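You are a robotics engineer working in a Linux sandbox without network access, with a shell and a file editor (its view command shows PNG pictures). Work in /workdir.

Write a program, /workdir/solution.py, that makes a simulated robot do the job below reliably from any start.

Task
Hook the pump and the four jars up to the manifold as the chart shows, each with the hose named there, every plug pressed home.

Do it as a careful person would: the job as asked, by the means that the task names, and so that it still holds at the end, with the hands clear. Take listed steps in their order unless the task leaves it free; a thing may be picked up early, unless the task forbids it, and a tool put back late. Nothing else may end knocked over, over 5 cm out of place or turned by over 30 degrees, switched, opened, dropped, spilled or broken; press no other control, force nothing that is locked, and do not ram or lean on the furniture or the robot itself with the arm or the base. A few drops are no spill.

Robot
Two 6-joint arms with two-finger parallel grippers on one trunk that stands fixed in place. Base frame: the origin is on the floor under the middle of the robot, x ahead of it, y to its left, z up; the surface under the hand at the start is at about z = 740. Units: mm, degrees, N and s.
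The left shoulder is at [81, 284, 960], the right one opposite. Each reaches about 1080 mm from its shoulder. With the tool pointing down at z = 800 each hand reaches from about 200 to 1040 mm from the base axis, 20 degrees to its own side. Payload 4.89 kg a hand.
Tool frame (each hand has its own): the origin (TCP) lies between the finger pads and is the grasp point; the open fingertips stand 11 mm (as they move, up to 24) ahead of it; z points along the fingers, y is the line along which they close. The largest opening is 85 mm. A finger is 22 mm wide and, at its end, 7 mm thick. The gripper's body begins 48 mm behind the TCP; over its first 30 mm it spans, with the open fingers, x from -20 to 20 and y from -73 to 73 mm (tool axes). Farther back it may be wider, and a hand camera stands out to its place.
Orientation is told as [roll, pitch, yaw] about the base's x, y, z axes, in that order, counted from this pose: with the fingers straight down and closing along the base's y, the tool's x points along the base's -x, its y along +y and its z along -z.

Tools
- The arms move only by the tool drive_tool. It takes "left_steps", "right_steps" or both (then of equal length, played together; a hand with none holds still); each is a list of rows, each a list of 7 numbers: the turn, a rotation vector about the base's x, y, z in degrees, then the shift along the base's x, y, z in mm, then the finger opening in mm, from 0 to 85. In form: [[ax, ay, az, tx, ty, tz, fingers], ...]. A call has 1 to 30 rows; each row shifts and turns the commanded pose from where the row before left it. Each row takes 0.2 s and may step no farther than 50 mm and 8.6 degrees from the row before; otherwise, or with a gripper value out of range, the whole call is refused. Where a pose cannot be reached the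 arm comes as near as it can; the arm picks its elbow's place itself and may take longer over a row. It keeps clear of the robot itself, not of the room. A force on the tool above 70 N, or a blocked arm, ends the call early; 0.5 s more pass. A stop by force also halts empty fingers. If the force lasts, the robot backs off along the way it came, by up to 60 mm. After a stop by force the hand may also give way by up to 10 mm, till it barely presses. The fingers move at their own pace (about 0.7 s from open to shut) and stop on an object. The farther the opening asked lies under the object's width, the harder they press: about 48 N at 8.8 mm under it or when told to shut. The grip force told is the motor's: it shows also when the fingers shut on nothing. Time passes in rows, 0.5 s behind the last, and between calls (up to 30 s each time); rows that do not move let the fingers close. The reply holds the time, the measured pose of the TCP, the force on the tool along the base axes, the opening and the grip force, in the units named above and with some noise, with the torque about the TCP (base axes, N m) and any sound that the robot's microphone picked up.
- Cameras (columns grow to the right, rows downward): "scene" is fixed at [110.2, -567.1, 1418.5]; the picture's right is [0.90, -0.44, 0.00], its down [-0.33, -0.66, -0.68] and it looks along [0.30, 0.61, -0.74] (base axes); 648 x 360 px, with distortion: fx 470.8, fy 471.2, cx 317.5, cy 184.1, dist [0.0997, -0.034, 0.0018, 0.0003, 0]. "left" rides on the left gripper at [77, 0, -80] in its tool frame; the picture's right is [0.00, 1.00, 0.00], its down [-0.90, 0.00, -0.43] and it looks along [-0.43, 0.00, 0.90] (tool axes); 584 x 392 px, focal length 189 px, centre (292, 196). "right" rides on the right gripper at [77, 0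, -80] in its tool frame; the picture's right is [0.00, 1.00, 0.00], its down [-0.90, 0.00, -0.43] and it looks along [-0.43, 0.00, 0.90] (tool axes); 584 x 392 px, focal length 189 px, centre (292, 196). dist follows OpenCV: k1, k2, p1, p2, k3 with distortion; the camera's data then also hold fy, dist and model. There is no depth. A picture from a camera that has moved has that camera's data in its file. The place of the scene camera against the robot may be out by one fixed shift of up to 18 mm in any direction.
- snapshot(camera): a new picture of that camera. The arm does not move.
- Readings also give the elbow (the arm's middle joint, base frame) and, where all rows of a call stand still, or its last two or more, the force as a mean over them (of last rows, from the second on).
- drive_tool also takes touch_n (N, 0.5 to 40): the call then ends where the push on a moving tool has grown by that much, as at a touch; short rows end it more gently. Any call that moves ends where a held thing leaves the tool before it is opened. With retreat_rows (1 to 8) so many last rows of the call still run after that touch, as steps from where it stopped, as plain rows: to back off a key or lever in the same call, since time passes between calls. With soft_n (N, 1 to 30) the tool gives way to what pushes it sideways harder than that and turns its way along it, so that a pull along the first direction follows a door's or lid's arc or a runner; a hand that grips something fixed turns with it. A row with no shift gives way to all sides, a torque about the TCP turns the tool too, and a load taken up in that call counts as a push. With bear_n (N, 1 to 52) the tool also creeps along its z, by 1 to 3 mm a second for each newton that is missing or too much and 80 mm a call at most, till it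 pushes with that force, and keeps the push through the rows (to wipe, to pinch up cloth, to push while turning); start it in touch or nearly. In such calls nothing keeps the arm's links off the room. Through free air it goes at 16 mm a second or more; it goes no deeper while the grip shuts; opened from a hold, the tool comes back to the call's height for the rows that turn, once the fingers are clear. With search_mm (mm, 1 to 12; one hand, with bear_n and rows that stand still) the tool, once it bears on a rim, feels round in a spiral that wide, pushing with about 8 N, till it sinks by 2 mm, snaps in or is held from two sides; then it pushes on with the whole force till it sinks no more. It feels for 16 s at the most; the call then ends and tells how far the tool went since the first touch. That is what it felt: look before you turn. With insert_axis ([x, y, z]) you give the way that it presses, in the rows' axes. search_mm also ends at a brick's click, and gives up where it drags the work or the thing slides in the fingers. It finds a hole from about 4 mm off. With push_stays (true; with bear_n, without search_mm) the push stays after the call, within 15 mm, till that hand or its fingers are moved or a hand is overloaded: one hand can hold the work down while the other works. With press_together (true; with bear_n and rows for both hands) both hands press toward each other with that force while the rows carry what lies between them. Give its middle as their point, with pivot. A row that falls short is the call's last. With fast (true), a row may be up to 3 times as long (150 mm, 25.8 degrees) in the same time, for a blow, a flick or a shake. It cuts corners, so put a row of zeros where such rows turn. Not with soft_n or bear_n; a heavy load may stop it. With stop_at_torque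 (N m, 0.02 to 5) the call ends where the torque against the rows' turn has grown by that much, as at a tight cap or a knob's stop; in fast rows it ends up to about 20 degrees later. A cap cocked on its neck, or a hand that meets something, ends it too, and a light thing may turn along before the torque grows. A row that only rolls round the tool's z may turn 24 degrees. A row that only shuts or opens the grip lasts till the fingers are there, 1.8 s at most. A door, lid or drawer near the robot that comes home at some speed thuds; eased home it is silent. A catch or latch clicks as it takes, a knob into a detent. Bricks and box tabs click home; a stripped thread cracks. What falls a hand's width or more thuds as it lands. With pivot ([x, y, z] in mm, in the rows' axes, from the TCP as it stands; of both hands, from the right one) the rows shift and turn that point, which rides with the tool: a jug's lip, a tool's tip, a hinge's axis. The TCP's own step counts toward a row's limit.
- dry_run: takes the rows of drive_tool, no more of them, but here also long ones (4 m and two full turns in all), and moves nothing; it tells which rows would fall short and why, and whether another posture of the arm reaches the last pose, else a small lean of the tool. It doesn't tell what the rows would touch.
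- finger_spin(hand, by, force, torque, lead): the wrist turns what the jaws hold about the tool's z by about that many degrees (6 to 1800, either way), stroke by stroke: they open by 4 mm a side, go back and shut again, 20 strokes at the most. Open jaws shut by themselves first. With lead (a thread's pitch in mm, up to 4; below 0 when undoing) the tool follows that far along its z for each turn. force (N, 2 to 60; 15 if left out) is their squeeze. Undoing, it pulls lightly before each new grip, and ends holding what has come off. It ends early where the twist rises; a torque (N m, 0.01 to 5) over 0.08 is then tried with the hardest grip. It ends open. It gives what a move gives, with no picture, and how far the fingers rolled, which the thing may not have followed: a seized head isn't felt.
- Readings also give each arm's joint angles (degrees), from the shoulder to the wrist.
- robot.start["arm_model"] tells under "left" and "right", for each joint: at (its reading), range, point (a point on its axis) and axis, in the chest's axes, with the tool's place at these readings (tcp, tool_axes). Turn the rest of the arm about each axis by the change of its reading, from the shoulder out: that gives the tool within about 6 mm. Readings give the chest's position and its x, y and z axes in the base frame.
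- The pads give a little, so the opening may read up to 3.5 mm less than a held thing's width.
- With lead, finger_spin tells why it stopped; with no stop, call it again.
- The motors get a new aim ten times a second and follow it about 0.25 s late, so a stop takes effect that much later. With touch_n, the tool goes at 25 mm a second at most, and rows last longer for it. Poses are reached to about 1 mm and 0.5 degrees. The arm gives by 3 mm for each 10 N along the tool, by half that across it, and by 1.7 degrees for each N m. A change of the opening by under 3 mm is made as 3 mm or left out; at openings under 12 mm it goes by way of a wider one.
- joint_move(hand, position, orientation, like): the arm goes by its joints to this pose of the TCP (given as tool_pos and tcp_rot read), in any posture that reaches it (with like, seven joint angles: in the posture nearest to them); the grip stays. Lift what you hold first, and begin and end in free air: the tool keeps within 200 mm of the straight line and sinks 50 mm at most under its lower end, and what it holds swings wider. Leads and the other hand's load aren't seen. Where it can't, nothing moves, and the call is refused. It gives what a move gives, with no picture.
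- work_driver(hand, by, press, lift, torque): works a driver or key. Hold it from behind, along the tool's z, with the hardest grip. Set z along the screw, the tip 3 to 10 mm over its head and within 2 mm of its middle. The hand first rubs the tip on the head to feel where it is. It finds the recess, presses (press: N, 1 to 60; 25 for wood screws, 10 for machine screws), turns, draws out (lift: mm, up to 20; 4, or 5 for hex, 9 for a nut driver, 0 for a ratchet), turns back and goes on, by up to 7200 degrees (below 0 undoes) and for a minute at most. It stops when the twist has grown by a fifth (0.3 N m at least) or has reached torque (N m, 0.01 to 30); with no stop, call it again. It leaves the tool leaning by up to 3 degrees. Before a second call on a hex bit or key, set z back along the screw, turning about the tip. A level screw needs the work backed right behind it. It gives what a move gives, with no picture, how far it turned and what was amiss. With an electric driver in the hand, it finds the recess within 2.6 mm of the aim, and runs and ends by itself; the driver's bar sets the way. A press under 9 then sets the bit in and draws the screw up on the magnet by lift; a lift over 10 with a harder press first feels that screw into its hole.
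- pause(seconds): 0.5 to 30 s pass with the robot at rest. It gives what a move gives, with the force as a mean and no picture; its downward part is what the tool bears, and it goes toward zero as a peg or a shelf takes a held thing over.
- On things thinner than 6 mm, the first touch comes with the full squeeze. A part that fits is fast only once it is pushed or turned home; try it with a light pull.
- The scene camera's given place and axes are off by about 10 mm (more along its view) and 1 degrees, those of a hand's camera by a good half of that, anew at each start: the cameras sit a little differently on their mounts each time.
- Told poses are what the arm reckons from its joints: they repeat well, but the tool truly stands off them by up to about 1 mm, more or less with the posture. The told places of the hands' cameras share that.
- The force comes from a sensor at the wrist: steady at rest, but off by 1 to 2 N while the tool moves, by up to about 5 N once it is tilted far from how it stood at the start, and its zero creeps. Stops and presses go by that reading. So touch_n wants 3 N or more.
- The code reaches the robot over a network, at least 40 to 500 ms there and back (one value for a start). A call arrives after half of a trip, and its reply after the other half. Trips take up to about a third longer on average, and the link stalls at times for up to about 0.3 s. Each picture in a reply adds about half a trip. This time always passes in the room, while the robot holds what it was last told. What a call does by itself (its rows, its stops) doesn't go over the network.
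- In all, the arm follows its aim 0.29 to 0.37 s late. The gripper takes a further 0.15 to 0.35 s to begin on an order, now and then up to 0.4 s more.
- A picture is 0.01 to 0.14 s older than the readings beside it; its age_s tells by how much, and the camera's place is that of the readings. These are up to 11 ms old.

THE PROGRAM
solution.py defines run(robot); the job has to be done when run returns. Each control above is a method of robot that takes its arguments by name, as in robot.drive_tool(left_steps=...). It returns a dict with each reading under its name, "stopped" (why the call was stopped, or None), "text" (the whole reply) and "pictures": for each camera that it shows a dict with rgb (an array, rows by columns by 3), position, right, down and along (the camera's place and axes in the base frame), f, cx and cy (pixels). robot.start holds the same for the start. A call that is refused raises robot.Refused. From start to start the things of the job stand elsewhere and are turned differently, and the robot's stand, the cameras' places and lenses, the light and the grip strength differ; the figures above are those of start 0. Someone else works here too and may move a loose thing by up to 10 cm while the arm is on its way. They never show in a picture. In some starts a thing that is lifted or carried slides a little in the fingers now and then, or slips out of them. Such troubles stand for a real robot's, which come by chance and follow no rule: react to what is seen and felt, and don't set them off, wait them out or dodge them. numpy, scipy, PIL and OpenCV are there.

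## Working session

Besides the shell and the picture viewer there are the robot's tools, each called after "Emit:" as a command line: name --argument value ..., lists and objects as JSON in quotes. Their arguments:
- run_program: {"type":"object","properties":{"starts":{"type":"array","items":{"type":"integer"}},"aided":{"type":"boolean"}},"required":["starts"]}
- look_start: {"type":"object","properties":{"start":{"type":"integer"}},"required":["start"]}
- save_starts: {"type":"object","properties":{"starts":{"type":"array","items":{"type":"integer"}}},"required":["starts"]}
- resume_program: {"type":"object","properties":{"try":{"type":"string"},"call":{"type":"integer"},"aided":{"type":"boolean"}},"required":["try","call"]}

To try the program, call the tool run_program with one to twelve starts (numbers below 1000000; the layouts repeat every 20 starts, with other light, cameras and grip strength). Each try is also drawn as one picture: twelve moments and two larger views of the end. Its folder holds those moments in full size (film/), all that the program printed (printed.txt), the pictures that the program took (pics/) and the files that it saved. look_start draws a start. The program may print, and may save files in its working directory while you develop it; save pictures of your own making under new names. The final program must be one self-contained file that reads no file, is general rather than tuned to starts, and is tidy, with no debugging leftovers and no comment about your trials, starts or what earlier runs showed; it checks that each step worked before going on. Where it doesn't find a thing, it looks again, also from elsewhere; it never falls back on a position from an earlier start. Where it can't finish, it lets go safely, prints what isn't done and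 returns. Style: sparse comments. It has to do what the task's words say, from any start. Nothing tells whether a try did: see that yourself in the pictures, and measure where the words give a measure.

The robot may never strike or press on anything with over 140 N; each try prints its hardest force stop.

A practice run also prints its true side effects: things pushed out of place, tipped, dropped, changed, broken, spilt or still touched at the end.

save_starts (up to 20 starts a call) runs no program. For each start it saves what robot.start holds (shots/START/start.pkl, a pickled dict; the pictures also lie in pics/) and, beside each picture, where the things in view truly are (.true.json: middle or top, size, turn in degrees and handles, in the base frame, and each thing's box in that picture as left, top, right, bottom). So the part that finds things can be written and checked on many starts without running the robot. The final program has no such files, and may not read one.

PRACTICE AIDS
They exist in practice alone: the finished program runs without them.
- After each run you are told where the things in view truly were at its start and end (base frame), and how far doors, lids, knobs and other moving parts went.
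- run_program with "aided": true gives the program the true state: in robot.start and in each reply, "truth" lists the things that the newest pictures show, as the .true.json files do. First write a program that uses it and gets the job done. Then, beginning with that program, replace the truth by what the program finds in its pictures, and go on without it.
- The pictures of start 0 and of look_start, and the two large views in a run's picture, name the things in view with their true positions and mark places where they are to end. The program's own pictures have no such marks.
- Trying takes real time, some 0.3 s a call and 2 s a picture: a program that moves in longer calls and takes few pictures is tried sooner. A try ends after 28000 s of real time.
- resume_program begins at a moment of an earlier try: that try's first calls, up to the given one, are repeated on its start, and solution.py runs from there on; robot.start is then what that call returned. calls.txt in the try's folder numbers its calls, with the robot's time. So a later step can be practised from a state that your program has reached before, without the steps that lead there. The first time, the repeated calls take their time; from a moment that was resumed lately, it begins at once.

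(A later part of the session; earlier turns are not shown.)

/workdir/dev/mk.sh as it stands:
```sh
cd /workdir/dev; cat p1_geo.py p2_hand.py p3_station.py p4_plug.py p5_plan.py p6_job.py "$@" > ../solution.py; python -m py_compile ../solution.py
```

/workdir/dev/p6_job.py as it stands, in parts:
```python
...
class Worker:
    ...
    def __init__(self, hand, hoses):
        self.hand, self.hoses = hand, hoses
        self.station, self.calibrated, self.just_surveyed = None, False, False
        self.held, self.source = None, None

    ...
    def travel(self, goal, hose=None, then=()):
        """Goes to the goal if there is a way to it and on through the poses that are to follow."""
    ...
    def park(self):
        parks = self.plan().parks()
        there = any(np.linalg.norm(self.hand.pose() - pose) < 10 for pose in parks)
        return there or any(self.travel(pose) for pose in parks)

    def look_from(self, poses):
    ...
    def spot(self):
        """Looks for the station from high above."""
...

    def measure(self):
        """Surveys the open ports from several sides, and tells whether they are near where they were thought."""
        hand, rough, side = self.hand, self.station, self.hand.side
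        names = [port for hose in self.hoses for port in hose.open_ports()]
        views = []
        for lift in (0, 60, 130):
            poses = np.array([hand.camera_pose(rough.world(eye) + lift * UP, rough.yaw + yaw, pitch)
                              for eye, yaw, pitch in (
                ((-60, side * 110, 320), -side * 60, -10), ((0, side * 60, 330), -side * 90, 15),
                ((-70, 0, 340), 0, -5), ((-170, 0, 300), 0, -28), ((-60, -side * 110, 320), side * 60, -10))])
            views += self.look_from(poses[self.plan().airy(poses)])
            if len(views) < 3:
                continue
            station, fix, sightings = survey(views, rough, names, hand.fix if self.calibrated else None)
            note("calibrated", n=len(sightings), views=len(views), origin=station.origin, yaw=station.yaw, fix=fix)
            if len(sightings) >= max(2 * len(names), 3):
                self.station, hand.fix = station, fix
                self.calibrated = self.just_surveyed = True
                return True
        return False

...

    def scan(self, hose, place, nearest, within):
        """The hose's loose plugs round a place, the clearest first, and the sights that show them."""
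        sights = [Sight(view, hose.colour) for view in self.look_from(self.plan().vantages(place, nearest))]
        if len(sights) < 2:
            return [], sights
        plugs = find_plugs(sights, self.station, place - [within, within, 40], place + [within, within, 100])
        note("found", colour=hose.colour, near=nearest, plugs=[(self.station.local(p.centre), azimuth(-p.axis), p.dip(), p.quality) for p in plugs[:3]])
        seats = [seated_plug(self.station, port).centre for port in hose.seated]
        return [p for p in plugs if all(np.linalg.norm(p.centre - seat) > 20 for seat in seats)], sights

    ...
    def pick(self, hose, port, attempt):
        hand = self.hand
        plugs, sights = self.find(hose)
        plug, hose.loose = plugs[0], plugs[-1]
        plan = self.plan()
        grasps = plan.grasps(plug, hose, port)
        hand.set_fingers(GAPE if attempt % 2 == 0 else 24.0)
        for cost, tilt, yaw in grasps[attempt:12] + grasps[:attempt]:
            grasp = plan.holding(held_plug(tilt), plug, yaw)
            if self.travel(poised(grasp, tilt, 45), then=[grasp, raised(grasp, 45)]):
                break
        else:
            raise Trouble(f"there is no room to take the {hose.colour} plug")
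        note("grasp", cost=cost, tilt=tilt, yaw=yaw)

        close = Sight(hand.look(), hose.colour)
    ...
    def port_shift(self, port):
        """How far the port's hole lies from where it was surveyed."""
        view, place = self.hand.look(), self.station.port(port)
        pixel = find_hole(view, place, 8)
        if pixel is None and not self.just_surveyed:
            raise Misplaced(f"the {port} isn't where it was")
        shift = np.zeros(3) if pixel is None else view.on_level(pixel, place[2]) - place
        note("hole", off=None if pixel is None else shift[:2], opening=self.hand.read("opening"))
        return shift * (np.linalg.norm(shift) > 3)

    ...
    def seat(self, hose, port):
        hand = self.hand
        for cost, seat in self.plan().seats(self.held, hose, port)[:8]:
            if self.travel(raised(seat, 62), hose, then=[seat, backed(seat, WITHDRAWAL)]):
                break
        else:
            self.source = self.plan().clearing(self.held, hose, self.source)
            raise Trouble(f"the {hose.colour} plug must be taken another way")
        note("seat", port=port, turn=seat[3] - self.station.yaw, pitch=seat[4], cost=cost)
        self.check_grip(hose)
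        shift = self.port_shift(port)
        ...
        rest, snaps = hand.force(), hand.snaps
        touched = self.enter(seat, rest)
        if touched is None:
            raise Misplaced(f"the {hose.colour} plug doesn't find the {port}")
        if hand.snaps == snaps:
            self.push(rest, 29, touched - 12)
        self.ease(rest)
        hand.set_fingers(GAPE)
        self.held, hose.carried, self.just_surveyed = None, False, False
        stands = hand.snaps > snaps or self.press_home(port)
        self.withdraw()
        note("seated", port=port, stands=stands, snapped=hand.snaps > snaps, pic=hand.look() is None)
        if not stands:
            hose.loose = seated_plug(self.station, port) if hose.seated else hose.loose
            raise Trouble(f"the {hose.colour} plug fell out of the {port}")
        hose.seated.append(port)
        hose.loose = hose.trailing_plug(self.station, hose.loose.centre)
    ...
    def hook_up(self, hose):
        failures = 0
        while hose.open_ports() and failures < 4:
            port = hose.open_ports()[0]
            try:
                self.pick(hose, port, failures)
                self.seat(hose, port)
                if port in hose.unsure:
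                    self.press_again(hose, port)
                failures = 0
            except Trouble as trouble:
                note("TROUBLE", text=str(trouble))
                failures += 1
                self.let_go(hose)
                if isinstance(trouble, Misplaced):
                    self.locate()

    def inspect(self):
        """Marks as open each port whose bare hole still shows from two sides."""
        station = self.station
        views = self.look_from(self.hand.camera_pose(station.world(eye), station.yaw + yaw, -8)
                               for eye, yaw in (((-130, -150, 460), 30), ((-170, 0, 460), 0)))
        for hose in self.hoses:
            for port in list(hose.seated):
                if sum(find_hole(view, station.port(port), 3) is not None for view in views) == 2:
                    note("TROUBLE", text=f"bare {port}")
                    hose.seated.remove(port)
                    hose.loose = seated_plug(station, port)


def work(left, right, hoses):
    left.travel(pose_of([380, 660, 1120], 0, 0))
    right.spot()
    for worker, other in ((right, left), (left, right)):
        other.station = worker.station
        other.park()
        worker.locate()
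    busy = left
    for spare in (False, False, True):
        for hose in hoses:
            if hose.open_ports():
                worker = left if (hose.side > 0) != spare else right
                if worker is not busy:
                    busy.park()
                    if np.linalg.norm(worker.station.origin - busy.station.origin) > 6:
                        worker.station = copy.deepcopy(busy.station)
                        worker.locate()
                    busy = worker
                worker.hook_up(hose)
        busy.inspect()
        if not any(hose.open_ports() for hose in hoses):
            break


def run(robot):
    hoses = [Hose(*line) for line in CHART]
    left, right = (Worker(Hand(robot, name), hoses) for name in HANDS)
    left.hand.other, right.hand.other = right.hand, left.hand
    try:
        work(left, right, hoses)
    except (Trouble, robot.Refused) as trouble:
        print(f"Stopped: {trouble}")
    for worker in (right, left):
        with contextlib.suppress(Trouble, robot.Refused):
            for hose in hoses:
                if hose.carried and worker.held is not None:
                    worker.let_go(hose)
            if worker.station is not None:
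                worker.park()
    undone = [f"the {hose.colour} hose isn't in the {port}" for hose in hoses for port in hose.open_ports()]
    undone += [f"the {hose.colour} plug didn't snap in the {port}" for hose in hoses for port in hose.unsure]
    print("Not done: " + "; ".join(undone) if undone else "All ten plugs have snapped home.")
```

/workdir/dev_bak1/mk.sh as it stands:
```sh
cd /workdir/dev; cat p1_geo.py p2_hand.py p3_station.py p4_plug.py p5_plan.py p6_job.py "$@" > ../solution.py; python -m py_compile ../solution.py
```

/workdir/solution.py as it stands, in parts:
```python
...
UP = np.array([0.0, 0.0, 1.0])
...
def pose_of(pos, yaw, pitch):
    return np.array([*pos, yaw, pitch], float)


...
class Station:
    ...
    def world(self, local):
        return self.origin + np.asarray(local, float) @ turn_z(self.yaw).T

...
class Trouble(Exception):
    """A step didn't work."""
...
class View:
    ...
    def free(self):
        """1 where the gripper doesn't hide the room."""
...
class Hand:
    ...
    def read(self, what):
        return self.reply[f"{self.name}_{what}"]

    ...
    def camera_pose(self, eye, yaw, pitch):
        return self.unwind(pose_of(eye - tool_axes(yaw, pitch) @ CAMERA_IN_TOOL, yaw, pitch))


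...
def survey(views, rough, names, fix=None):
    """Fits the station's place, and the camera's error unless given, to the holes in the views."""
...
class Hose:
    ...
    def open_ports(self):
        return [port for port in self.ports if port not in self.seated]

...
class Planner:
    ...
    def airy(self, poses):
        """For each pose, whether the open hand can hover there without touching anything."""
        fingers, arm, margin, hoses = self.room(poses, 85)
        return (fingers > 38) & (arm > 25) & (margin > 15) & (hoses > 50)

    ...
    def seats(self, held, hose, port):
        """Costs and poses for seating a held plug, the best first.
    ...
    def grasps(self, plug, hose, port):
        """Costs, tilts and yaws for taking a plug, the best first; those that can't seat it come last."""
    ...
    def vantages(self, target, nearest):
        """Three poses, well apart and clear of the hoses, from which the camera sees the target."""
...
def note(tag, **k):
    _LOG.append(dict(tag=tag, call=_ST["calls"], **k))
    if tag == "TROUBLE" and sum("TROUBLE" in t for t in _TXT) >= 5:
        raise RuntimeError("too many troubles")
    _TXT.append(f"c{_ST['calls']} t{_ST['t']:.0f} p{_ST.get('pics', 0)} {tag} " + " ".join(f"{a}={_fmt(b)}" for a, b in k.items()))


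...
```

```bash
cd /workdir/dev; cat p1_geo.py p2_hand.py
```

```text
"""Connects the pump and the four jars to the manifold with the five hoses."""
import contextlib
import copy
import itertools

import cv2
import numpy as np
from scipy import ndimage
from scipy.optimize import least_squares
from scipy.spatial import cKDTree
from scipy.spatial.transform import Rotation

HANDS = ("left", "right")
UP = np.array([0.0, 0.0, 1.0])
TOOL_DOWN = np.diag([-1.0, 1.0, -1.0])
CAMERA_IN_TOOL = np.array([77.0, 0.0, -80.0])
CAMERA_AXES = np.array([[0.0, 1.0, 0.0], [-0.9, 0.0, -0.43], [-0.43, 0.0, 0.9]])
TABLE_Z = 740.0
WALL_GAP = 650.0

# The station's frame: origin on the table under its middle, x toward the jars, y to the left.
PORTS = {
    "PUMP port": (-64.0, 45.0, 44.0), "BEANS port": (-64.0, -7.0, 44.0), "PEAS port": (-64.0, -59.0, 44.0),
    "CORN port": (-64.0, -111.0, 44.0), "APPLE port": (-64.0, -163.0, 44.0), "pump": (-53.2, 140.0, 72.0),
    "corn jar": (61.1, 144.0, 156.0), "beans jar": (61.1, 48.0, 156.0),
    "apple jar": (61.1, -48.0, 156.0), "peas jar": (61.1, -144.0, 156.0),
}
JARS = [name for name in PORTS if name.endswith("jar")]
MANIFOLD = [name for name in PORTS if name.endswith("port")]
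STATION_BOXES = [((-120, -200, 0), (120, 200, 14)), ((-100, -190, 0), (-48, 72, 44)),
                 ((-102, 98, 0), (-18, 182, 72))]


def unit(v):
    v = np.asarray(v, float)
    return v / np.linalg.norm(v, axis=-1, keepdims=True)


def wrap(deg):
    return (deg + 180.0) % 360.0 - 180.0


def azimuth(v):
    return np.degrees(np.arctan2(v[..., 1], v[..., 0]))


def turn_z(deg):
    return Rotation.from_euler("z", deg, degrees=True).as_matrix()


def tool_axes(yaw, pitch):
    """Pitch above zero swings the fingers toward the camera's side."""
    angles = np.stack(np.broadcast_arrays(pitch, yaw), -1)
    return Rotation.from_euler("yz", angles, degrees=True).as_matrix() @ TOOL_DOWN


def pose_of(pos, yaw, pitch):
    return np.array([*pos, yaw, pitch], float)


def densify(way, step=20.0, turn=5.0):
    out = [np.asarray(way[0], float)]
    for a, b in zip(way[:-1], way[1:]):
        d = b - a
        n = int(np.ceil(max(np.linalg.norm(d[:3]) / step, np.linalg.norm(d[3:]) / turn, 1e-6)))
        out += [a + d * (i + 1) / n for i in range(n)]
    return np.array(out)


def box_distance(points, low, high):
    low, high = np.asarray(low, float), np.asarray(high, float)
    q = np.abs(points - (low + high) / 2) - (high - low) / 2
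    return np.linalg.norm(np.maximum(q, 0), axis=-1) + np.minimum(q.max(-1), 0)


def post_distance(points, centre, radius, top):
    side = np.linalg.norm(points[..., :2] - np.asarray(centre)[:2], axis=-1) - radius
    over = points[..., 2] - top
    return np.hypot(np.maximum(side, 0), np.maximum(over, 0)) + np.minimum(np.maximum(side, over), 0)


def segment_distance(points, a, b):
    d = b - a
    t = np.clip(((points - a) * d).sum(-1) / (d * d).sum(-1), 0, 1)
    return np.linalg.norm(points - a - t[..., None] * d, axis=-1)


class Station:
    def __init__(self, origin, yaw):
        self.origin, self.yaw = np.array(origin, float), float(yaw)
        self.shift = {name: np.zeros(3) for name in PORTS}
        self.wall = self.origin[1] + WALL_GAP

    def world(self, local):
        return self.origin + np.asarray(local, float) @ turn_z(self.yaw).T

    def local(self, points):
        return (np.asarray(points, float) - self.origin) @ turn_z(self.yaw)

    def port(self, name):
        return self.world(PORTS[name] + self.shift[name])

    def distance(self, points):
        """Distance to the table, the wall, the station, the jars and the room kept for the chart."""
        p = self.local(points)
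        d = [p[..., 2], self.wall - points[..., 1]]
        d += [box_distance(p, low, high) for low, high in STATION_BOXES]
        for name in JARS:
            d += [post_distance(p, PORTS[name], 43, 144), post_distance(p, PORTS[name], 15, 156)]
        slope = (120 - p[..., 0]) * 0.876 + p[..., 2] * 0.482
        d.append(np.maximum.reduce([slope, np.abs(p[..., 1] + 40) - 300, p[..., 2] - 285]))
        return np.minimum.reduce(d)


def gripper_spheres(opening):
    """Rows of x, y, z, radius in the tool's frame; the fingers come first."""
    half = opening / 2
    rows = []
    for s in (-1, 1):
        rows += [(x, s * (half + 3.5), z, 4) for x in (-7.5, 0, 7.5) for z in (20, 12, 4, -4)]
    for s in (-1, 1):
        rows += [(x, s * (half + 9), -16, 10) for x in (-4, 4)]
        rows += [(x, s * (half + 14), -34, 14) for x in (-6, 6)]
        rows += [(0, s * (0.3 * half + 42), -56, 18), (0, s * 42, -76, 22)]
    rows += [(0, 0, -68, 26), (0, 0, -95, 40), (0, 0, -125, 42), (48, 0, -98, 16), (79, 0, -90, 25)]
    return np.array(rows, float)


FINGER_SPHERES = 24


class Arm:
    """Closed-form link places of one arm in its elbow-up posture."""

    def __init__(self, model, chest):
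        p = np.array(model["point"]) + chest
        across = unit(model["axis"][1])
        self.base = p[0]
        self.upper_offset, self.fore_offset, self.wrist_offset = ((p[i] - p[0]) @ across for i in (1, 4, 5))
        flat = lambda v: np.linalg.norm(v - (v @ across) * across)
        self.upper, self.fore = flat(p[3] - p[1]), flat(p[4] - p[3])
        tcp = np.array(model["tcp"]) + chest
        along = np.array(model["tool_axes"]) @ UP
        self.wrist_back = abs((tcp - p[5]) @ along)
        self.wrist_link = np.linalg.norm(tcp - p[5] - ((tcp - p[5]) @ along) * along)

    def joints(self, poses):
        """The wrist, the joint before it, the elbow and the level direction of the elbow's axis."""
        z = tool_axes(poses[:, 3], poses[:, 4])[:, :, 2]
        wrist = poses[:, :3] - self.wrist_back * z
        rel = wrist - self.base
        pan = np.arctan2(rel[:, 1], rel[:, 0]) - np.arcsin(np.clip(self.wrist_offset / np.hypot(*rel.T[:2]), -1, 1))
        ahead = np.stack([np.cos(pan), np.sin(pan), 0 * pan], -1)
        across = np.cross(UP, ahead)
        knee = wrist - self.wrist_link * unit(np.cross(z, across))
        x, h = ((knee - self.base) * ahead).sum(-1), knee[:, 2] - self.base[2]
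        span = np.hypot(x, h)
        lift = np.arctan2(h, x) + np.arccos(np.clip(
            (self.upper ** 2 + span ** 2 - self.fore ** 2) / (2 * self.upper * span), -1, 1))
        elbow = self.base + self.upper * (np.cos(lift)[:, None] * ahead + np.sin(lift)[:, None] * UP)
        return wrist, knee, elbow, across

    def inner_distance(self, points, poses):
        """From the points of each pose to the base, the shoulder and the upper arm at that pose."""
        _, _, elbow, across = (v[:, None] for v in self.joints(poses))
        shoulder = self.base + self.upper_offset * across
        return np.minimum.reduce([
            segment_distance(points, shoulder, elbow + self.upper_offset * across) - 52,
            segment_distance(points, self.base, shoulder + 20 * np.sign(self.wrist_offset) * across) - 62,
            segment_distance(points, self.base + 20 * UP, self.base - 160 * UP) - 62])

    def spheres(self, poses, opening):
        """Centres and radii along the hand and arm, and the margin (mm) to the arm's own limits."""
        axes = tool_axes(poses[:, 3], poses[:, 4])
        z = axes[:, :, 2]
        wrist, knee, elbow, across = self.joints(poses)
        link, side = unit(wrist - knee), np.sign(self.wrist_offset) * across
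        fore_start = elbow + self.fore_offset * across
        fore_end = knee + (self.fore_offset - self.wrist_offset) * across
        parts = [(wrist + 70 * z, 44), (wrist + 35 * z, 44), (wrist, 46), (wrist - 25 * z, 44),
                 (wrist - 50 * link, 44), (knee, 46), (knee - 20 * link, 44), (knee - 60 * side, 44),
                 (fore_end, 46), (fore_end - 25 * side, 44)]
        parts += [(fore_end + t * (fore_start - fore_end), 42) for t in (0.15, 0.3, 0.45)]
        grip = gripper_spheres(opening)
        centres = np.concatenate([poses[:, None, :3] + np.einsum("nij,kj->nki", axes, grip[:, :3]),
                                  np.stack([c for c, _ in parts], 1)], 1)
        radii = np.concatenate([grip[:, 3], [r for _, r in parts]])

        own = (self.inner_distance(centres, poses) - radii)[:, FINGER_SPHERES:-3].min(1)
        span = np.linalg.norm(knee - self.wrist_offset * across - self.base, axis=1)
        reach = np.linalg.norm((wrist - self.base)[:, :2], axis=1)
        roll = np.degrees(np.arctan2(-(axes[:, :, 1] * link).sum(-1),
                                     (axes[:, :, 1] * np.cross(link, z)).sum(-1)))
        margin = np.minimum.reduce([own - 30, self.upper + self.fore - 4 - span, span - 125,
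                                    reach - abs(self.wrist_offset) - 25, 2 * (168 - np.abs(roll))])
        return centres, radii, margin


class Trouble(Exception):
    """A step didn't work."""


class Misplaced(Trouble):
    """A port isn't where it was measured."""


class View:
    """A hand camera's picture; `fix` is the camera's error on its mount (shift in mm, turn in degrees)."""

    def __init__(self, picture, pose, opening, fix):
        self.rgb = np.asarray(picture["rgb"])
        self.pose, self.opening = pose, opening
        self.f = float(picture["f"])
        self.centre = np.array([picture["cx"], picture["cy"]], float) - 0.5
        self.told_axes = np.array([picture["right"], picture["down"], picture["along"]], float)
        self.told_eye = np.array(picture["position"], float)
        self.correct(fix)

    def correct(self, fix):
        self.eye = self.told_eye + fix[:3] @ self.told_axes
        self.axes = Rotation.from_rotvec(fix[3:], degrees=True).as_matrix() @ self.told_axes

    def depth(self, points):
        return (points - self.eye) @ self.axes[2]

    def project(self, points):
        q = (points - self.eye) @ self.axes.T
        return self.centre + self.f * q[..., :2] / np.maximum(q[..., 2:], 1e-3)

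    def rays(self, pixels):
        q = (np.asarray(pixels, float) - self.centre) / self.f
        return unit(np.concatenate([q, np.ones_like(q[..., :1])], -1) @ self.axes)

    def on_level(self, pixel, z):
        ray = self.rays(pixel)
        return self.eye + ray * (z - self.eye[2]) / ray[2]

    def sample(self, image, points, outside=0.0):
        uv = self.project(points).astype(np.float32)
        flat = uv.reshape(-1, 2)
        flat = np.pad(flat, ((0, -len(flat) % 1024), (0, 0))).reshape(-1, 1024, 2)
        got = cv2.remap(image, flat, None, cv2.INTER_LINEAR, borderValue=[outside] * 3)
        return got.reshape(-1, *image.shape[2:])[:uv.size // 2].reshape(uv.shape[:-1] + image.shape[2:])

    def free(self):
        """1 where the gripper doesn't hide the room."""
        mask = np.ones(self.rgb.shape[:2], np.uint8)
        axes = tool_axes(*self.pose[3:])
        half = self.opening / 2
        tip = 25.0 - 12.0 * (self.opening / 85) ** 2
        parts = [[(x, y, z) for x in (-38, 38) for y in (-45, 45) for z in (-48, -80) if x < 0 or z < -50]
                 + [(22, -45, -46), (22, 45, -46)]]
        for s in (-1, 1):
            parts.append([(x, s * (half + y), z) for x in (-12, 12) for y in (-0.5, 9) for z in (tip, tip - 40)])
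            parts.append([(x, s * (half + y), tip - 36) for x in (-15, 15) for y in (-3, 22)]
                         + [(x, s * y, -68) for x in (-21, 21) for y in (4, 68 + 0.2 * half)])
        for corners in parts:
            uv = self.project(self.pose[:3] + np.array(corners, float) @ axes.T)
            cv2.fillConvexPoly(mask, cv2.convexHull(np.round(uv).astype(np.int32)), 0)
        return mask.astype(np.float32)


class Hand:
    def __init__(self, robot, name):
        self.robot, self.name = robot, name
        self.side = 1 if name == "left" else -1
        self.arm = Arm(robot.start["arm_model"][name], np.array(robot.start["chest position"], float))
        self.reply = robot.start
        self.opening = min(85.0, self.read("opening"))
        self.fix = np.zeros(6)
        self.snaps = 0
        self.other = None

    def read(self, what):
        return self.reply[f"{self.name}_{what}"]

    def force(self):
        return np.array(self.read("ft_force"), float)

    def axes(self):
        return Rotation.from_euler("xyz", self.read("tcp_rot"), degrees=True).as_matrix() @ TOOL_DOWN

    def unwind(self, pose):
        """The same pose with its yaw in the range of the last joint."""
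        middle = azimuth(pose[:3] - self.arm.base) - 15 * np.sign(self.arm.wrist_offset)
        return pose_of(pose[:3], middle + wrap(pose[3] - middle), pose[4])

    def pose(self):
        _, pitch, yaw = self.read("tcp_rot")
        return self.unwind(pose_of(self.read("tool_pos"), yaw, pitch))

    def drive(self, rows, **options):
        rows = [[float(v) for v in row] for row in rows]
        self.reply = self.robot.drive_tool(**{f"{self.name}_steps": rows}, **options)
        self.snaps += "snap" in str(self.reply.get("heard"))
        return self.reply["stopped"]

    def rows_along(self, way, step, turn):
        poses = densify([self.pose()] + list(way), step, turn)
        axes = tool_axes(poses[:, 3], poses[:, 4])
        axes[0] = self.axes()
        turns = Rotation.from_matrix(axes[1:] @ axes[:-1].transpose(0, 2, 1)).as_rotvec(degrees=True)
        return [[*t, *s, self.opening] for t, s in zip(turns, np.diff(poses[:, :3], axis=0))]

    def follow(self, way, step=40.0, turn=7.0, **options):
        """Drives through the poses; tells why it was stopped, if it was."""
        rows = self.rows_along(way, step, turn)
        for i in range(0, len(rows), 30):
            stopped = self.drive(rows[i:i + 30], **options)
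            if stopped:
                return stopped
        return None

    def can_follow(self, way):
        for step, turn in ((60, 12), (120, 24), (250, 45)):
            rows = self.rows_along(way, step, turn)
            if len(rows) <= 30:
                break
        try:
            reply = self.robot.dry_run(**{f"{self.name}_steps": [[float(v) for v in row] for row in rows]})
        except self.robot.Refused:
            return False
        return not any("fall short" in key for key in reply)

    def set_fingers(self, opening):
        self.opening = opening
        self.drive([[0, 0, 0, 0, 0, 0, opening]])

    def look(self):
        picture = self.robot.snapshot(camera=self.name)["pictures"][self.name]
        return View(picture, self.pose(), self.read("opening"), self.fix)

    def camera_pose(self, eye, yaw, pitch):
        return self.unwind(pose_of(eye - tool_axes(yaw, pitch) @ CAMERA_IN_TOOL, yaw, pitch))
```

```bash
cd /workdir/dev; cat p5_plan.py; cat data.py
```

```text
GAPE = 29.0
WITHDRAWAL = 85.0


def held_plug(tilt):
    """Where a plug lies in the tool's frame when the fingers lean by `tilt` and just clear its support."""
    a = np.radians(tilt)
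    along, above = np.array([np.cos(a), 0, np.sin(a)]), np.array([np.sin(a), 0, -np.cos(a)])
    return Plug(np.array([-11, 0, 23.7]) + along * (22 * np.cos(a) - 9.5) + above * 6.5, along)


def tilt_of(held):
    return np.degrees(np.arctan2(held.axis[2], held.axis[0]))


def raised(pose, by):
    return pose + [0, 0, by, 0, 0]


def backed(pose, by):
    return pose_of(pose[:3] + turn_z(pose[3]) @ [-by, 0, 0.3 * by], *pose[3:])


def poised(grasp, tilt, by):
    """The pose from which the fingers come down on a plug, square to its axis."""
    return pose_of(grasp[:3] - by * tool_axes(grasp[3], grasp[4] - tilt)[:, 2], *grasp[3:])


def seated_plug(station, port):
    return Plug(station.port(port) + BODY_HALF * UP, -UP)


class Hose:
    """What is known of one hose: the ports that it is seated in and where a loose plug of it was last."""

    def __init__(self, colour, length, side, ports):
        self.colour, self.length, self.side, self.ports = colour, length, side, ports
        self.seated, self.unsure, self.loose, self.carried = [], [], None, False

    def open_ports(self):
        return [port for port in self.ports if port not in self.seated]

    def other_end(self, station):
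        return station.port(self.seated[0]) if self.seated else self.loose.centre

    def trailing_plug(self, station, centre):
        """How the loose plug is likely to lie at this place; close to the seated end it stands on its barb."""
        lead = self.other_end(station) - centre
        dip = 45 if np.linalg.norm(lead[:2]) < 210 else 8
        return Plug(centre, tool_axes(azimuth(lead), -dip)[:, 0])

    def arch(self, station):
        """Points along the curves in which the hose is likely to stand."""
        ends = [seated_plug(station, port) for port in self.seated]
        if len(ends) == 1 and not self.carried:
            ends += [self.loose, self.trailing_plug(station, self.loose.centre)]
        t = np.linspace(0, 1, 30)[:, None]
        curves = [np.zeros((0, 3))]
        for end in ends[1:]:
            for handle in range(20, 320, 20):
                a, b = (plug.at(-np.array([BODY_HALF, BODY_HALF + handle])) for plug in (ends[0], end))
                curve = (1 - t) ** 3 * a[0] + 3 * t * (1 - t) * ((1 - t) * a[1] + t * b[1]) + t ** 3 * b[0]
                if np.linalg.norm(np.diff(curve, axis=0), axis=1).sum() > self.length:
                    break
            curves.append(curve)
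        return np.concatenate(curves)


class Planner:
    """Chooses one hand's poses and ways round the station and the hoses as they stand now."""

    def __init__(self, hand, station, hoses):
        self.hand, self.station = hand, station
        self.tops = [station.port(port) + 45 * UP for hose in hoses for port in hose.seated]
        self.arches, self.finished = (
            cKDTree(np.concatenate([hose.arch(station) for hose in some] + [[1e4 * UP]]))
            for some in (hoses, [hose for hose in hoses if not hose.open_ports()]))

    def room(self, poses, opening=GAPE, arches=None):
        """For each pose, the room of the fingers, of the rest of the arm, to its limits and to the hoses."""
        centres, radii, margin = self.hand.arm.spheres(np.array(poses), opening)
        other = self.hand.other
        apart = other.arm.inner_distance(centres[:, FINGER_SPHERES:], other.pose()[None]) - radii[FINGER_SPHERES:]
        margin = np.minimum(margin, apart.min(1) - 35)
        gap = np.minimum.reduce([self.station.distance(centres)]
                                + [post_distance(centres, top, 9.5, top[2]) for top in self.tops]) - radii
        hoses = (arches or self.arches).query(centres, distance_upper_bound=150)[0] - radii
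        return gap[:, :FINGER_SPHERES].min(1), gap[:, FINGER_SPHERES:].min(1), margin, hoses.min(1)

    def cramp(self, poses):
        """A cost for working at these poses; infinite where there is no room."""
        fingers, arm, margin, hoses = (v.min() for v in self.room(poses, arches=self.finished))
        if fingers < -2 or arm < 3 or margin < 0:
            return np.inf
        return max(20 - arm, 0) * 2 + max(40 - margin, 0) * 0.7 + max(30 - hoses, 0) * 0.8

    def airy(self, poses):
        """For each pose, whether the open hand can hover there without touching anything."""
        fingers, arm, margin, hoses = self.room(poses, 85)
        return (fingers > 38) & (arm > 25) & (margin > 15) & (hoses > 50)

    def holding(self, held, plug, yaw):
        pitch = tilt_of(held) - plug.dip(yaw)
        return self.hand.unwind(pose_of(plug.centre - tool_axes(yaw, pitch) @ held.centre, yaw, pitch))

    def parks(self):
        """Resting poses, the best first; the left arm swings out so that its shoulder is out of the way."""
        if self.hand.side < 0:
            return [pose_of([420, y, z], 0, 0) for y, z in ((-420, 1120), (-480, 1200))]
        y = min(820, self.station.wall - 80)
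        return [pose_of([x, y, 1200], yaw, 0) for x, yaw in ((100, 90), (200, 60), (350, 30), (450, 0))]

    def seats(self, held, hose, port):
        """Costs and poses for seating a held plug, the best first.

        The jars are loose and light, so the hand must not end up inside the hose's arch: the hose is
        to lead sideways or away from it, and a jar that closes an arch is met along the row of jars.
        """
        lead = azimuth(hose.other_end(self.station) - self.station.port(port))
        liked = -100 * self.hand.side if port not in MANIFOLD and hose.seated else 0
        options = []
        for turn in range(-120, 121, 10):
            seat = self.holding(held, seated_plug(self.station, port), self.station.yaw + turn)
            cost = self.cramp([seat, raised(seat, 30), raised(seat, 70), backed(seat, 40), backed(seat, WITHDRAWAL)])
            options.append((cost + 0.4 * max(abs(wrap(lead - seat[3])) - 95, 0) + 0.2 * abs(turn - liked), seat))
        return sorted((o for o in options if o[0] < np.inf), key=lambda o: o[0])

    def grasps(self, plug, hose, port):
        """Costs, tilts and yaws for taking a plug, the best first; those that can't seat it come last."""
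        options = []
        for tilt in range(0, 66, 5):
            seats = self.seats(held_plug(tilt), hose, port) if tilt >= 25 else []
            for turn in range(-180, 180, 10):
                yaw = azimuth(-plug.axis) + turn
                skew = abs(plug.axis @ turn_z(yaw)[:, 1])
                if skew < 0.2 and abs(tilt - plug.dip(yaw)) < 70:
                    grasp = self.holding(held_plug(tilt), plug, yaw)
                    cost = self.cramp([grasp, raised(grasp, 30), raised(grasp, 60), poised(grasp, tilt, 45)])
                    cost += 0.6 * abs(tilt - 52) + 150 * skew + 0.05 * abs(grasp[3])
                    options.append((cost + (seats[0][0] if seats else 500), tilt, yaw))
        return sorted(o for o in options if o[0] < np.inf)

    def clearing(self, held, hose, otherwise):
        """The pose that lays a held plug flat on the free table beside the station, if there is room."""
        for x, y in ((-120, 330), (-60, 380), (-140, 280)):
            centre = self.station.world([x, hose.side * y, 16])
            yaw = azimuth(hose.other_end(self.station) - centre) if hose.seated else self.station.yaw
            pose = self.holding(held, Plug(centre, -turn_z(yaw)[:, 0]), yaw)
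            if self.cramp([pose, raised(pose, 45)]) < np.inf and np.linalg.norm(pose - otherwise) > 30:
                return pose
        return otherwise

    def vantages(self, target, nearest):
        """Three poses, well apart and clear of the hoses, from which the camera sees the target."""
        x, y, height, turn, pitch = np.array(list(itertools.product(
            range(-160, 121, 40), range(-160, 161, 40), nearest + np.array([0, 40, 90, 150, 220]),
            range(-120, 121, 40), (-15, 10, 35)))).T
        eyes = target + np.stack([x, y, height], -1)
        axes = tool_axes(self.station.yaw + turn, pitch)
        poses = np.column_stack([eyes - axes @ CAMERA_IN_TOOL, self.station.yaw + turn, pitch])
        aside, down, along = CAMERA_AXES @ np.einsum("nij,ni->jn", axes, target - eyes)
        keep = np.flatnonzero((np.abs(aside) < 0.45 * along) & (down < 0.05 * along) & (down > -0.55 * along))
        keep = keep[self.airy(poses[keep])]
        poses, rays = poses[keep], unit(eyes[keep] - target)
        cost = np.linalg.norm(eyes[keep] - target, axis=1) + 0.3 * np.abs(turn[keep])
        chosen = []
        while len(chosen) < 3 and np.isfinite(cost).any():
            best = cost.argmin()
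            chosen.append(self.hand.unwind(poses[best]))
            cost = cost + 0.2 * np.linalg.norm(poses[:, 3:] - poses[best, 3:], axis=1)
            cost[rays @ rays[best] > np.cos(np.radians(27))] = np.inf
        return chosen

    def tether(self, poses, hose):
        """A cost for pulling a carried hose taut, winding it round the hand or taking it off the table."""
        lead = hose.other_end(self.station) - poses[:, :3]
        span = np.linalg.norm(lead, axis=1)
        taut = max(span.max() - max(hose.length - 90, span[0], span[-1]), 0)
        wound = np.abs(np.unwrap(wrap(azimuth(lead) - poses[:, 3]), period=360)).max()
        ahead = self.station.local(poses[:, :3])[:, 0]
        return 8 * taut + 4 * max(wound - 150, 0) * bool(hose.seated) + 3 * max(min(-130, ahead[0]) - ahead.min(), 0)

    def ways(self, goal, hose=None):
        """Ways from the hand's pose to the goal that keep clear, the best first."""
        start = self.hand.pose()
        ways = [[goal]]
        heights = [z for z in TABLE_Z + np.arange(90, 490, 55) if z > min(start[2], goal[2])]
        for top in [max(start[2], goal[2])] + heights:
            first, last = raised(start, max(top - start[2], 0)), raised(goal, max(top - goal[2], 0))
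            ways += [[first, goal], [last, goal], [first, last, goal]]
            for ahead, share, turned in itertools.product((0, -60, 90), (0.0, 0.5, 1.0), (0.0, 0.5, 1.0)):
                middle = first + (last - first) * [share, share, share, turned, turned] + [ahead, 0, 0, 0, 0]
                ways.append([first, middle, last, goal])

        def length(way):
            steps = np.diff([start] + way, axis=0)
            return np.linalg.norm(steps * [1, 1, 1, 1.5, 1.5], axis=1).sum()

        ends = self.room([start, goal], self.hand.opening)
        wanted = [min(want, v.min() - 2) for want, v in zip((38 if hose else 18, 18, 5), ends)]
        rated = []
        for way in sorted(ways, key=length):
            if sum(cost < length(way) for cost, _ in rated) > 5:
                break
            poses = densify([start] + way)
            fingers, arm, margin, hoses = self.room(poses, self.hand.opening)
            if all(v.min() >= want for v, want in zip((fingers, arm, margin), wanted)):
                cost = (2 if hose else 8) * np.maximum(45 - hoses, 0).sum()
                cost += np.maximum(30 - np.minimum(arm, margin), 0).sum()
                rated.append((length(way) + cost + (self.tether(poses, hose) if hose else 0), way))
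        return [way for _, way in sorted(rated, key=lambda r: r[0])]
import sys,pickle,glob; sys.path.insert(0,'/workdir/dev')
import numpy as np,cv2
def sheet(ims,cols,out,sc=1,labels=None):
    ims=[cv2.resize(np.ascontiguousarray(i[...,::-1] if i.ndim==3 else cv2.cvtColor(i,cv2.COLOR_GRAY2BGR)),None,fx=sc,fy=sc,interpolation=cv2.INTER_AREA if sc<1 else cv2.INTER_CUBIC) for i in ims]
    if labels:
        for i,l in zip(ims,labels): cv2.putText(i,str(l),(3,14),0,.5,(0,255,255),1)
    H=max(i.shape[0] for i in ims);W=max(i.shape[1] for i in ims)
    ims=[np.pad(i,((0,H-i.shape[0]),(0,W-i.shape[1]),(0,0))) for i in ims]
    while len(ims)%cols: ims.append(ims[0]*0)
    cv2.imwrite(out,np.vstack([np.hstack(ims[i:i+cols]) for i in range(0,len(ims),cols)]))
S=[0,1,2,3,4,5,6,7,9,13,14,19]
def log(s,run='005'): return pickle.load(open(f'/workdir/runs/{run}_start{s}/log.pkl','rb'))

def pics(d):
    L=pickle.load(open(d+'/log.pkl','rb'))
    for l in L:
        if l['tag']=='pic' and 'png' in l['pic']: l['pic']['rgb']=cv2.imdecode(l['pic']['png'],1)
    return L
def load_code(g,parts=('p1_geo','p2_hand','p3_station','p4_plug','p5_plan','p6_job')):
    exec(''.join(open(f'/workdir/dev/{p}.py').read() for p in parts),g)
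def crop(im,uv,h=48):
    im=np.pad(im,((h,h),(h,h))+((0,0),)*(im.ndim-2)); u,v=np.clip(np.round(uv).astype(int),0,[583,391]); return im[v:v+2*h,u:u+2*h]
```

```bash
cd /workdir; for s in 26 35 20 33; do echo == $s; grep -E " (spot|calibrated|TROUBLE) " runs/012_start$s/notes.txt | cut -c1-260; done
```

```text
== 26
c5 t4 p1 spot scores=(0.88)
c19 t20 p5 calibrated n=38 views=4 origin=[443.5, 275.1, 741.7] yaw=-0.15 fix=[2.8, -0.1, -4.1, -0.6, -0.1, -0.4]
c36 t45 p10 calibrated n=46 views=5 origin=[442.9, 275.0, 740.7] yaw=0.09 fix=[3.5, 1.5, -8.3, 0.9, -0.5, -0.3]
c222 t314 p43 spot scores=(0.78)
== 35
c5 t4 p1 spot scores=(0.84)
c19 t20 p5 calibrated n=35 views=4 origin=[474.8, 272.9, 740.3] yaw=0.17 fix=[-2.3, 3.9, 9.8, 0.5, -0.4, 0.4]
c36 t45 p10 calibrated n=44 views=5 origin=[474.3, 273.0, 740.4] yaw=0.46 fix=[-0.45, 0.81, -0.31, 0.16, -0.36, 0.8]
c198 t283 p42 spot scores=(0.78)
== 20
c5 t6 p1 spot scores=(0.89)
c22 t24 p6 calibrated n=46 views=5 origin=[439.6, 172.5, 741.2] yaw=4.5 fix=[-5.2, 5.2, 11.3, 0.3, 0.3, -0.2]
c39 t49 p11 calibrated n=46 views=5 origin=[439.4, 173.2, 741.0] yaw=4.3 fix=[0.8, -2.3, -14.2, -0.4, 0.2, 0.4]
c231 t321 p45 calibrated n=24 views=4 origin=[439.7, 172.4, 740.9] yaw=4.5 fix=[-5.2, 5.2, 11.3, 0.3, 0.3, -0.2]
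== 33
c5 t6 p1 spot scores=(0.99)
c19 t26 p5 calibrated n=37 views=4 origin=[593.1, 274.7, 740.1] yaw=-0.65 fix=[0.1, 5.2, 7.1, -0.2, 0.5, 0.0]
c36 t56 p10 calibrated n=44 views=5 origin=[593.1, 274.9, 740.7] yaw=0.01 fix=[8.7, 4.6, -2.9, -0.3, 0.1, 0.1]
c445 t754 p78 TROUBLE text=bare BEANS port
c546 t924 p111 TROUBLE text=no loose red plug is to be seen
c644 t1084 p143 TROUBLE text=no loose red plug is to be seen
c746 t1256 p176 TROUBLE text=no loose red plug is to be seen
c848 t1428 p209 TROUBLE text=the fingers met something beside the red plug
```

```bash
cd /workdir/dev; cp -r /workdir/dev /workdir/dev_bak2 2>/dev/null; python - <<'E'
import re
s=open('p6_job.py').read()
a=s.index('    def measure(self):'); b=s.index('    def scan(self')
s=s[:a]+'''    def lookouts(self):
        """Batches of poses from which the ports show: set ones first, then any that the hoses leave free."""
        rough, side, plan = self.station, self.hand.side, self.plan()
        for lift in (0, 60):
            poses = np.array([self.hand.camera_pose(rough.world(eye) + lift * UP, rough.yaw + yaw, pitch)
                              for eye, yaw, pitch in (
                ((-60, side * 110, 320), -side * 60, -10), ((0, side * 60, 330), -side * 90, 15),
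                ((-70, 0, 340), 0, -5), ((-170, 0, 300), 0, -28), ((-60, -side * 110, 320), side * 60, -10))])
            yield poses[plan.airy(poses)]
        for place in ((0, side * 60, 100), (-60, side * 100, 60), (0, 0, 150)):
            yield plan.vantages(rough.world(place), 220)

    def measure(self):
        """Surveys the open ports from several sides, and tells whether they are near where they were thought."""
        hand, views = self.hand, []
        names = [port for hose in self.hoses for port in hose.open_ports()]
        for poses in self.lookouts():
            views += self.look_from(poses)
            if len(views) < 3:
                continue
            station, fix, sightings = survey(views, self.station, names, hand.fix if self.calibrated else None)
            note("calibrated", n=len(sightings), views=len(views), origin=station.origin, yaw=station.yaw, fix=fix)
            if len(sightings) >= max(2 * len(names), 3):
                self.station, hand.fix = station, fix
                self.calibrated = self.just_surveyed = True
                return True
            if len(views) > 5:
                break
        return False

    def locate(self):
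        if not self.measure():
            self.spot()
            if not self.measure():
                raise Trouble("the station's ports aren't to be seen")

'''+s[b:]
a=s.index('    def inspect(self):'); b=s.index('def run(robot):')
s=s[:a].rstrip()+'''


def work(left, right, hoses):
    left.travel(pose_of([380, 660, 1120], 0, 0))
    right.spot()
    for worker, other in ((right, left), (left, right)):
        other.station = other.station or worker.station
        other.park()
        worker.locate()
    busy = left
    for spare in (False, False, True):
        for hose in hoses:
            if hose.open_ports():
                worker = left if (hose.side > 0) != spare else right
                if worker is not busy:
                    busy.park()
                    if np.linalg.norm(worker.station.origin - busy.station.origin) > 8:
                        worker.station = copy.deepcopy(busy.station)
                        worker.measure()
                    busy = worker
                worker.hook_up(hose)


'''+s[b:]
open('p6_job.py','w').write(s)
E
cat > mkfinal.py <<'E'
import re
s=''.join(open(f'/workdir/dev/{p}.py').read() for p in ('p1_geo','p2_hand','p3_station','p4_plug','p5_plan','p6_job'))
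s=''.join(l for l in s.splitlines(True) if not l.strip().startswith('note('))
s=s.replace('for cost, tilt, yaw in grasps[attempt','for _, tilt, yaw in grasps[attempt').replace('for cost, seat in self.plan().seats(self.held','for _, seat in self.plan().seats(self.held')
open('/workdir/solution.py','w').write(s)
compile(s,'solution.py','exec')
print(len(s.splitlines()),'lines')
E
python mkfinal.py; python -m pyflakes ../solution.py 2>&1 | head; cat p4_plug.py
```

```text
1220 lines
python3.13: No module named pyflakes


BODY_HALF, BODY_RADIUS, TIP_AHEAD, BARB_RADIUS = 14.0, 8.9, 26.0, 3.0
RESTING_HEIGHTS = (8.0, 16.0, 22.0, 52.0, 80.0)

# Probes on a plug's outline: place along and across the axis, bulge toward the eye, outward direction.
BODY_PROBES = np.array(
    [(a, s * BODY_RADIUS, 0, 0, s) for s in (-1, 1) for a in np.linspace(-11, 11, 8)]
    + [(e * BODY_HALF, s * y, e * np.sqrt(BODY_RADIUS ** 2 - y * y), e, 0)
       for e in (-1, 1) for s in (-1, 1) for y in (4.8, 5.8, 6.8)]
    + [(-a, s * 3.4, 0, 0, s) for s in (-1, 1) for a in (19, 22, 25)])
BARB_PROBES = np.array([(a, s * BARB_RADIUS, 0, 0, s) for s in (-1, 1) for a in (18, 20, 22, 23.5)]
                       + [(TIP_AHEAD, y, 0, 1, 0) for y in (-1, 0, 1)])


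class Plug:
    """The middle of a plug's body and the direction of its barb."""

    def __init__(self, centre, axis, quality=1.0):
        self.centre, self.axis, self.quality = np.array(centre, float), unit(axis), quality

    def at(self, ahead):
        return self.centre + np.multiply.outer(ahead, self.axis)

    def into(self, pose):
        axes = tool_axes(*pose[3:])
        return Plug((self.centre - pose[:3]) @ axes, self.axis @ axes, self.quality)

    def out_of(self, pose):
        axes = tool_axes(*pose[3:])
        return Plug(pose[:3] + axes @ self.centre, axes @ self.axis, self.quality)

    def dip(self, yaw=None):
        """How far the barb points down, as a hand with this yaw meets it; by default from the hose's side."""
        yaw = azimuth(-self.axis) if yaw is None else yaw
        return np.degrees(np.arctan2(-self.axis[2], -self.axis @ turn_z(yaw)[:, 0]))


def ramp(x, zero, one):
    return np.clip((x - zero) / (one - zero), 0, 1)


def colour_mask(view, colour):
    """0 to 1 for each pixel; reds and yellows are judged against the hue of the wood."""
    hsv = cv2.cvtColor(cv2.GaussianBlur(view.rgb.astype(np.float32) / 255, (0, 0), 0.5), cv2.COLOR_RGB2HSV)
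    hue, sat, val = (hsv[..., 0] + 60) % 360 - 60, hsv[..., 1], hsv[..., 2]
    woody = (sat > 0.3) & (val > 0.2) & (hue > 15) & (hue < 35)
    wood = np.median(hue[woody]) if woody.sum() > 3000 else 26.0
    lit = ramp(val, 0.05, 0.09)
    if colour == "red":
        return ramp(hue, wood - 9, wood - 16) * ramp(hue, -9, -3) * ramp(sat, 0.25, 0.45) * lit
    if colour == "yellow":
        return ramp(hue, wood + 6, wood + 11) * ramp(hue, 75, 62) * ramp(sat, 0.4, 0.6) * lit
    if colour == "brass":
        return ramp(hue, wood + 3, wood + 9) * ramp(hue, 75, 62) * ramp(sat, 0.3, 0.6) * lit
    if colour == "green":
        return ramp(hue, 70, 100) * ramp(hue, 175, 155) * ramp(sat, 0.12, 0.32) * lit
    if colour == "blue":
        return ramp(hue, 180, 200) * ramp(hue, 260, 240) * ramp(sat, 0.1, 0.35) * lit
    around = cv2.blur(cv2.morphologyEx(val, cv2.MORPH_CLOSE, np.ones((51, 51), np.uint8)), (15, 15))
    grey = ramp(sat * val / (val + 0.06), 0.36, 0.24)
    mask = ramp(val / (around + 0.02), 0.6, 0.4) * grey
    return cv2.morphologyEx(mask, cv2.MORPH_CLOSE, cv2.getStructuringElement(cv2.MORPH_ELLIPSE, (7, 7)))


class Sight:
    """One colour in one view. Black is told from soft shadows by the sharpness of its edges."""

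    def __init__(self, view, colour):
        self.view, self.black = view, colour == "black"
        self.free = view.free()
        self.mask = colour_mask(view, colour).astype(np.float32)
        self.brass = cv2.morphologyEx(colour_mask(view, "brass").astype(np.float32), cv2.MORPH_CLOSE,
                                      np.ones((3, 3), np.uint8))
        self.dark = -np.log(cv2.GaussianBlur(view.rgb.astype(np.float32), (0, 0), 0.6).mean(-1) + 8)
        self.sums = cv2.integral(self.mask * self.free).astype(np.float32)

    def box_mean(self, uv, half):
        high = np.array(self.mask.shape[::-1])
        (x0, y0), (x1, y1) = (np.clip(np.round(uv + 0.5 + s * half[:, None]), 0, high).astype(int).T
                              for s in (-1, 1))
        s = self.sums
        return (s[y1, x1] - s[y0, x1] - s[y1, x0] + s[y0, x0]) / np.maximum((x1 - x0) * (y1 - y0), 1)

    def lump(self, points):
        """How much a plug-sized lump of the colour shows at each point; NaN where it isn't in view."""
        uv = self.view.project(points)
        scale = self.view.f / np.maximum(self.view.depth(points), 40)
        score = self.box_mean(uv, 7 * scale) - np.maximum(self.box_mean(uv, 26 * scale) - 0.3, 0)
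        return np.where(self.view.sample(self.free, points) > 0.5, score, np.nan)

    def contrast(self, centres, axes, span):
        """For each guess, how well the outlines of body and barb show (0 to 1), and the share in view."""
        ray = unit(centres - self.view.eye)
        side = unit(np.cross(axes, ray) + 1e-9)
        bulge = np.cross(axes, side) * np.sign((axes * ray).sum(-1, keepdims=True))
        frame = np.stack([axes, side, bulge], 1)
        scores = []
        for probes, image in ((BODY_PROBES, self.mask), (BARB_PROBES, self.brass)):
            points, out = centres[:, None] + probes[:, :3] @ frame, probes[:, 3:] @ frame[:, :2]
            pairs = np.stack([points - span * out, points + span * out])
            inside, outside = self.view.sample(image, pairs)
            edge = inside - outside
            if self.black and image is self.mask:
                dark = self.view.sample(self.dark, pairs)
                edge = inside * np.tanh((dark[0] - dark[1]) / 0.6)
            seen = self.view.sample(self.free, points)
            scores.append((edge * seen).mean(1))
            scores.append(seen.mean(1))
        return np.array(scores)


def outline_score(sights, centres, axes, span):
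    body, _, barb, _ = np.mean([sight.contrast(centres, axes, span) for sight in sights], 0)
    return body + 0.45 * barb


def free_moves(plug):
    across = np.linalg.svd(plug.axis[None])[2][1:]
    return np.block([[np.eye(3), np.zeros((3, 3))], [np.zeros((2, 3)), across / 18]])


def level_moves(plug):
    return np.array([[1, 0, 0, 0, 0, 0], [0, 1, 0, 0, 0, 0], [0, 0, 0, *np.cross(UP, plug.axis) / 18]])


def rate_plug(sights, plug):
    """The mean clearness of the outline in the views that have most of the plug in sight."""
    body, body_seen, barb, _ = np.array([s.contrast(plug.centre[None], plug.axis[None], 1.8)[:, 0]
                                         for s in sights]).T
    good = body_seen > 0.6
    if good.sum() < min(2, len(sights)):
        return 0.0
    return float(np.mean(0.75 * body[good] / body_seen[good] + 0.25 * barb[good]))


def fit_plug(sights, plug, moves, spread=4.0, hold=0.0002):
    """Searches round a guess; `moves` holds the allowed changes as rows of shift (mm) and axis."""
    random = np.random.default_rng(0)
    mean, shape = np.zeros(len(moves)), np.eye(len(moves)) * spread ** 2
    for span in (3.0, 3.0, 2.5, 2.0, 1.6, 1.3, 1.1, 1.0, 1.0):
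        x = random.multivariate_normal(mean, shape, 400)
        change = x @ moves
        score = outline_score(sights, plug.centre + change[:, :3], unit(plug.axis + change[:, 3:]), span)
        best = x[np.argsort(hold * np.square(x).sum(1) - score)[:40]]
        shape = (best - mean).T @ (best - mean) / len(best) + 0.03 * np.eye(len(moves))
        mean = best.mean(0)
    change = mean @ moves
    found = Plug(plug.centre + change[:3], plug.axis + change[3:])
    found.quality = rate_plug(sights, found)
    return found


def likely_plug(sights, centre):
    axes = np.array([tool_axes(yaw, dip)[:, 0] for dip in range(-40, 81, 20) for yaw in range(0, 360, 12)]
                    + [UP, -UP])
    centres = np.concatenate([centre + axes * a + UP * z for a in (-5, 0, 5) for z in (-5, 0, 5)])
    axes = np.tile(axes, (9, 1))
    best = np.argmax(outline_score(sights, centres, axes, 3.0) - 0.04 * np.abs(axes[:, 2]))
    return Plug(centres[best], axes[best])


def settle(sights, plug, station):
    """Lays a plug flat on the surface that it is near, where that fits the pictures as well."""
    heights = station.origin[2] + np.array(RESTING_HEIGHTS)
    z = heights[np.argmin(np.abs(heights - plug.centre[2]))]
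    if abs(z - plug.centre[2]) > 4 or abs(plug.dip()) > 9:
        return plug
    flat = Plug([*plug.centre[:2], z], plug.axis * [1, 1, 0])
    flat = fit_plug(sights, flat, level_moves(flat), 1.5)
    return flat if flat.quality > plug.quality - 0.08 else plug


def find_plugs(sights, station, low, high, most=6):
    """Plugs of the sights' colour within a box of the base frame, the clearest first."""
    points = np.stack(np.meshgrid(*(np.arange(a, b, 4.0) for a, b in zip(low, high)), indexing="ij"), -1)
    points = points.reshape(-1, 3)
    lumps = np.array([sight.lump(points) for sight in sights])
    second = np.sort(np.nan_to_num(lumps, nan=-1), axis=0)[-2]
    keep = second > 0.4
    points, score = points[keep], 2 * np.nanmean(lumps[:, keep], axis=0) + second[keep]
    gap = station.distance(points)
    points, score = points[gap > 3], (score - gap / 400)[gap > 3]
    plugs = []
    while len(points) and most:
        most -= 1
        centre = points[score.argmax()]
        near = (np.linalg.norm(points - centre, axis=1) < 14) & (score > score.max() - 0.3)
        centre = points[near].mean(0)
        plug = likely_plug(sights, centre)
        plug = fit_plug(sights, plug, free_moves(plug))
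        turned = Plug(plug.centre, -plug.axis)
        plug = max(plug, fit_plug(sights, turned, free_moves(turned), 2.5), key=lambda p: p.quality)
        if plug.quality > 0.27 and all(np.linalg.norm(plug.centre - p.centre) > 13 for p in plugs):
            plugs.append(settle(sights, plug, station))
        far = np.linalg.norm((points - centre) * [1, 1, 0.6], axis=1) > 18
        points, score = points[far], score[far]
    return sorted(plugs, key=lambda p: -p.quality)
```

```bash
cd /workdir/dev; python - <<'E'
s=open('p6_job.py').read()
s=s.replace("self.station, self.calibrated, self.just_surveyed = None, False, False","self.station, self.calibrated, self.rechecked = None, False, False")
s=s.replace("self.calibrated = self.just_surveyed = True","self.calibrated = True")
s=s.replace("if pixel is None and not self.just_surveyed:","if pixel is None and not self.rechecked:")
s=s.replace("self.held, hose.carried, self.just_surveyed = None, False, False","self.held, hose.carried, self.rechecked = None, False, False")
s=s.replace("""                if isinstance(trouble, Misplaced):
                    self.locate()
""","""                if isinstance(trouble, Misplaced):
                    self.locate()
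                    self.rechecked = True
""")
open('p6_job.py','w').write(s)
E
grep -n "just_surveyed\|rechecked" p6_job.py; sh mk.sh dbg.py
```

```text
22:        self.station, self.calibrated, self.rechecked = None, False, False
183:        if pixel is None and not self.rechecked:
281:        self.held, hose.carried, self.rechecked = None, False, False
340:                    self.rechecked = True
```

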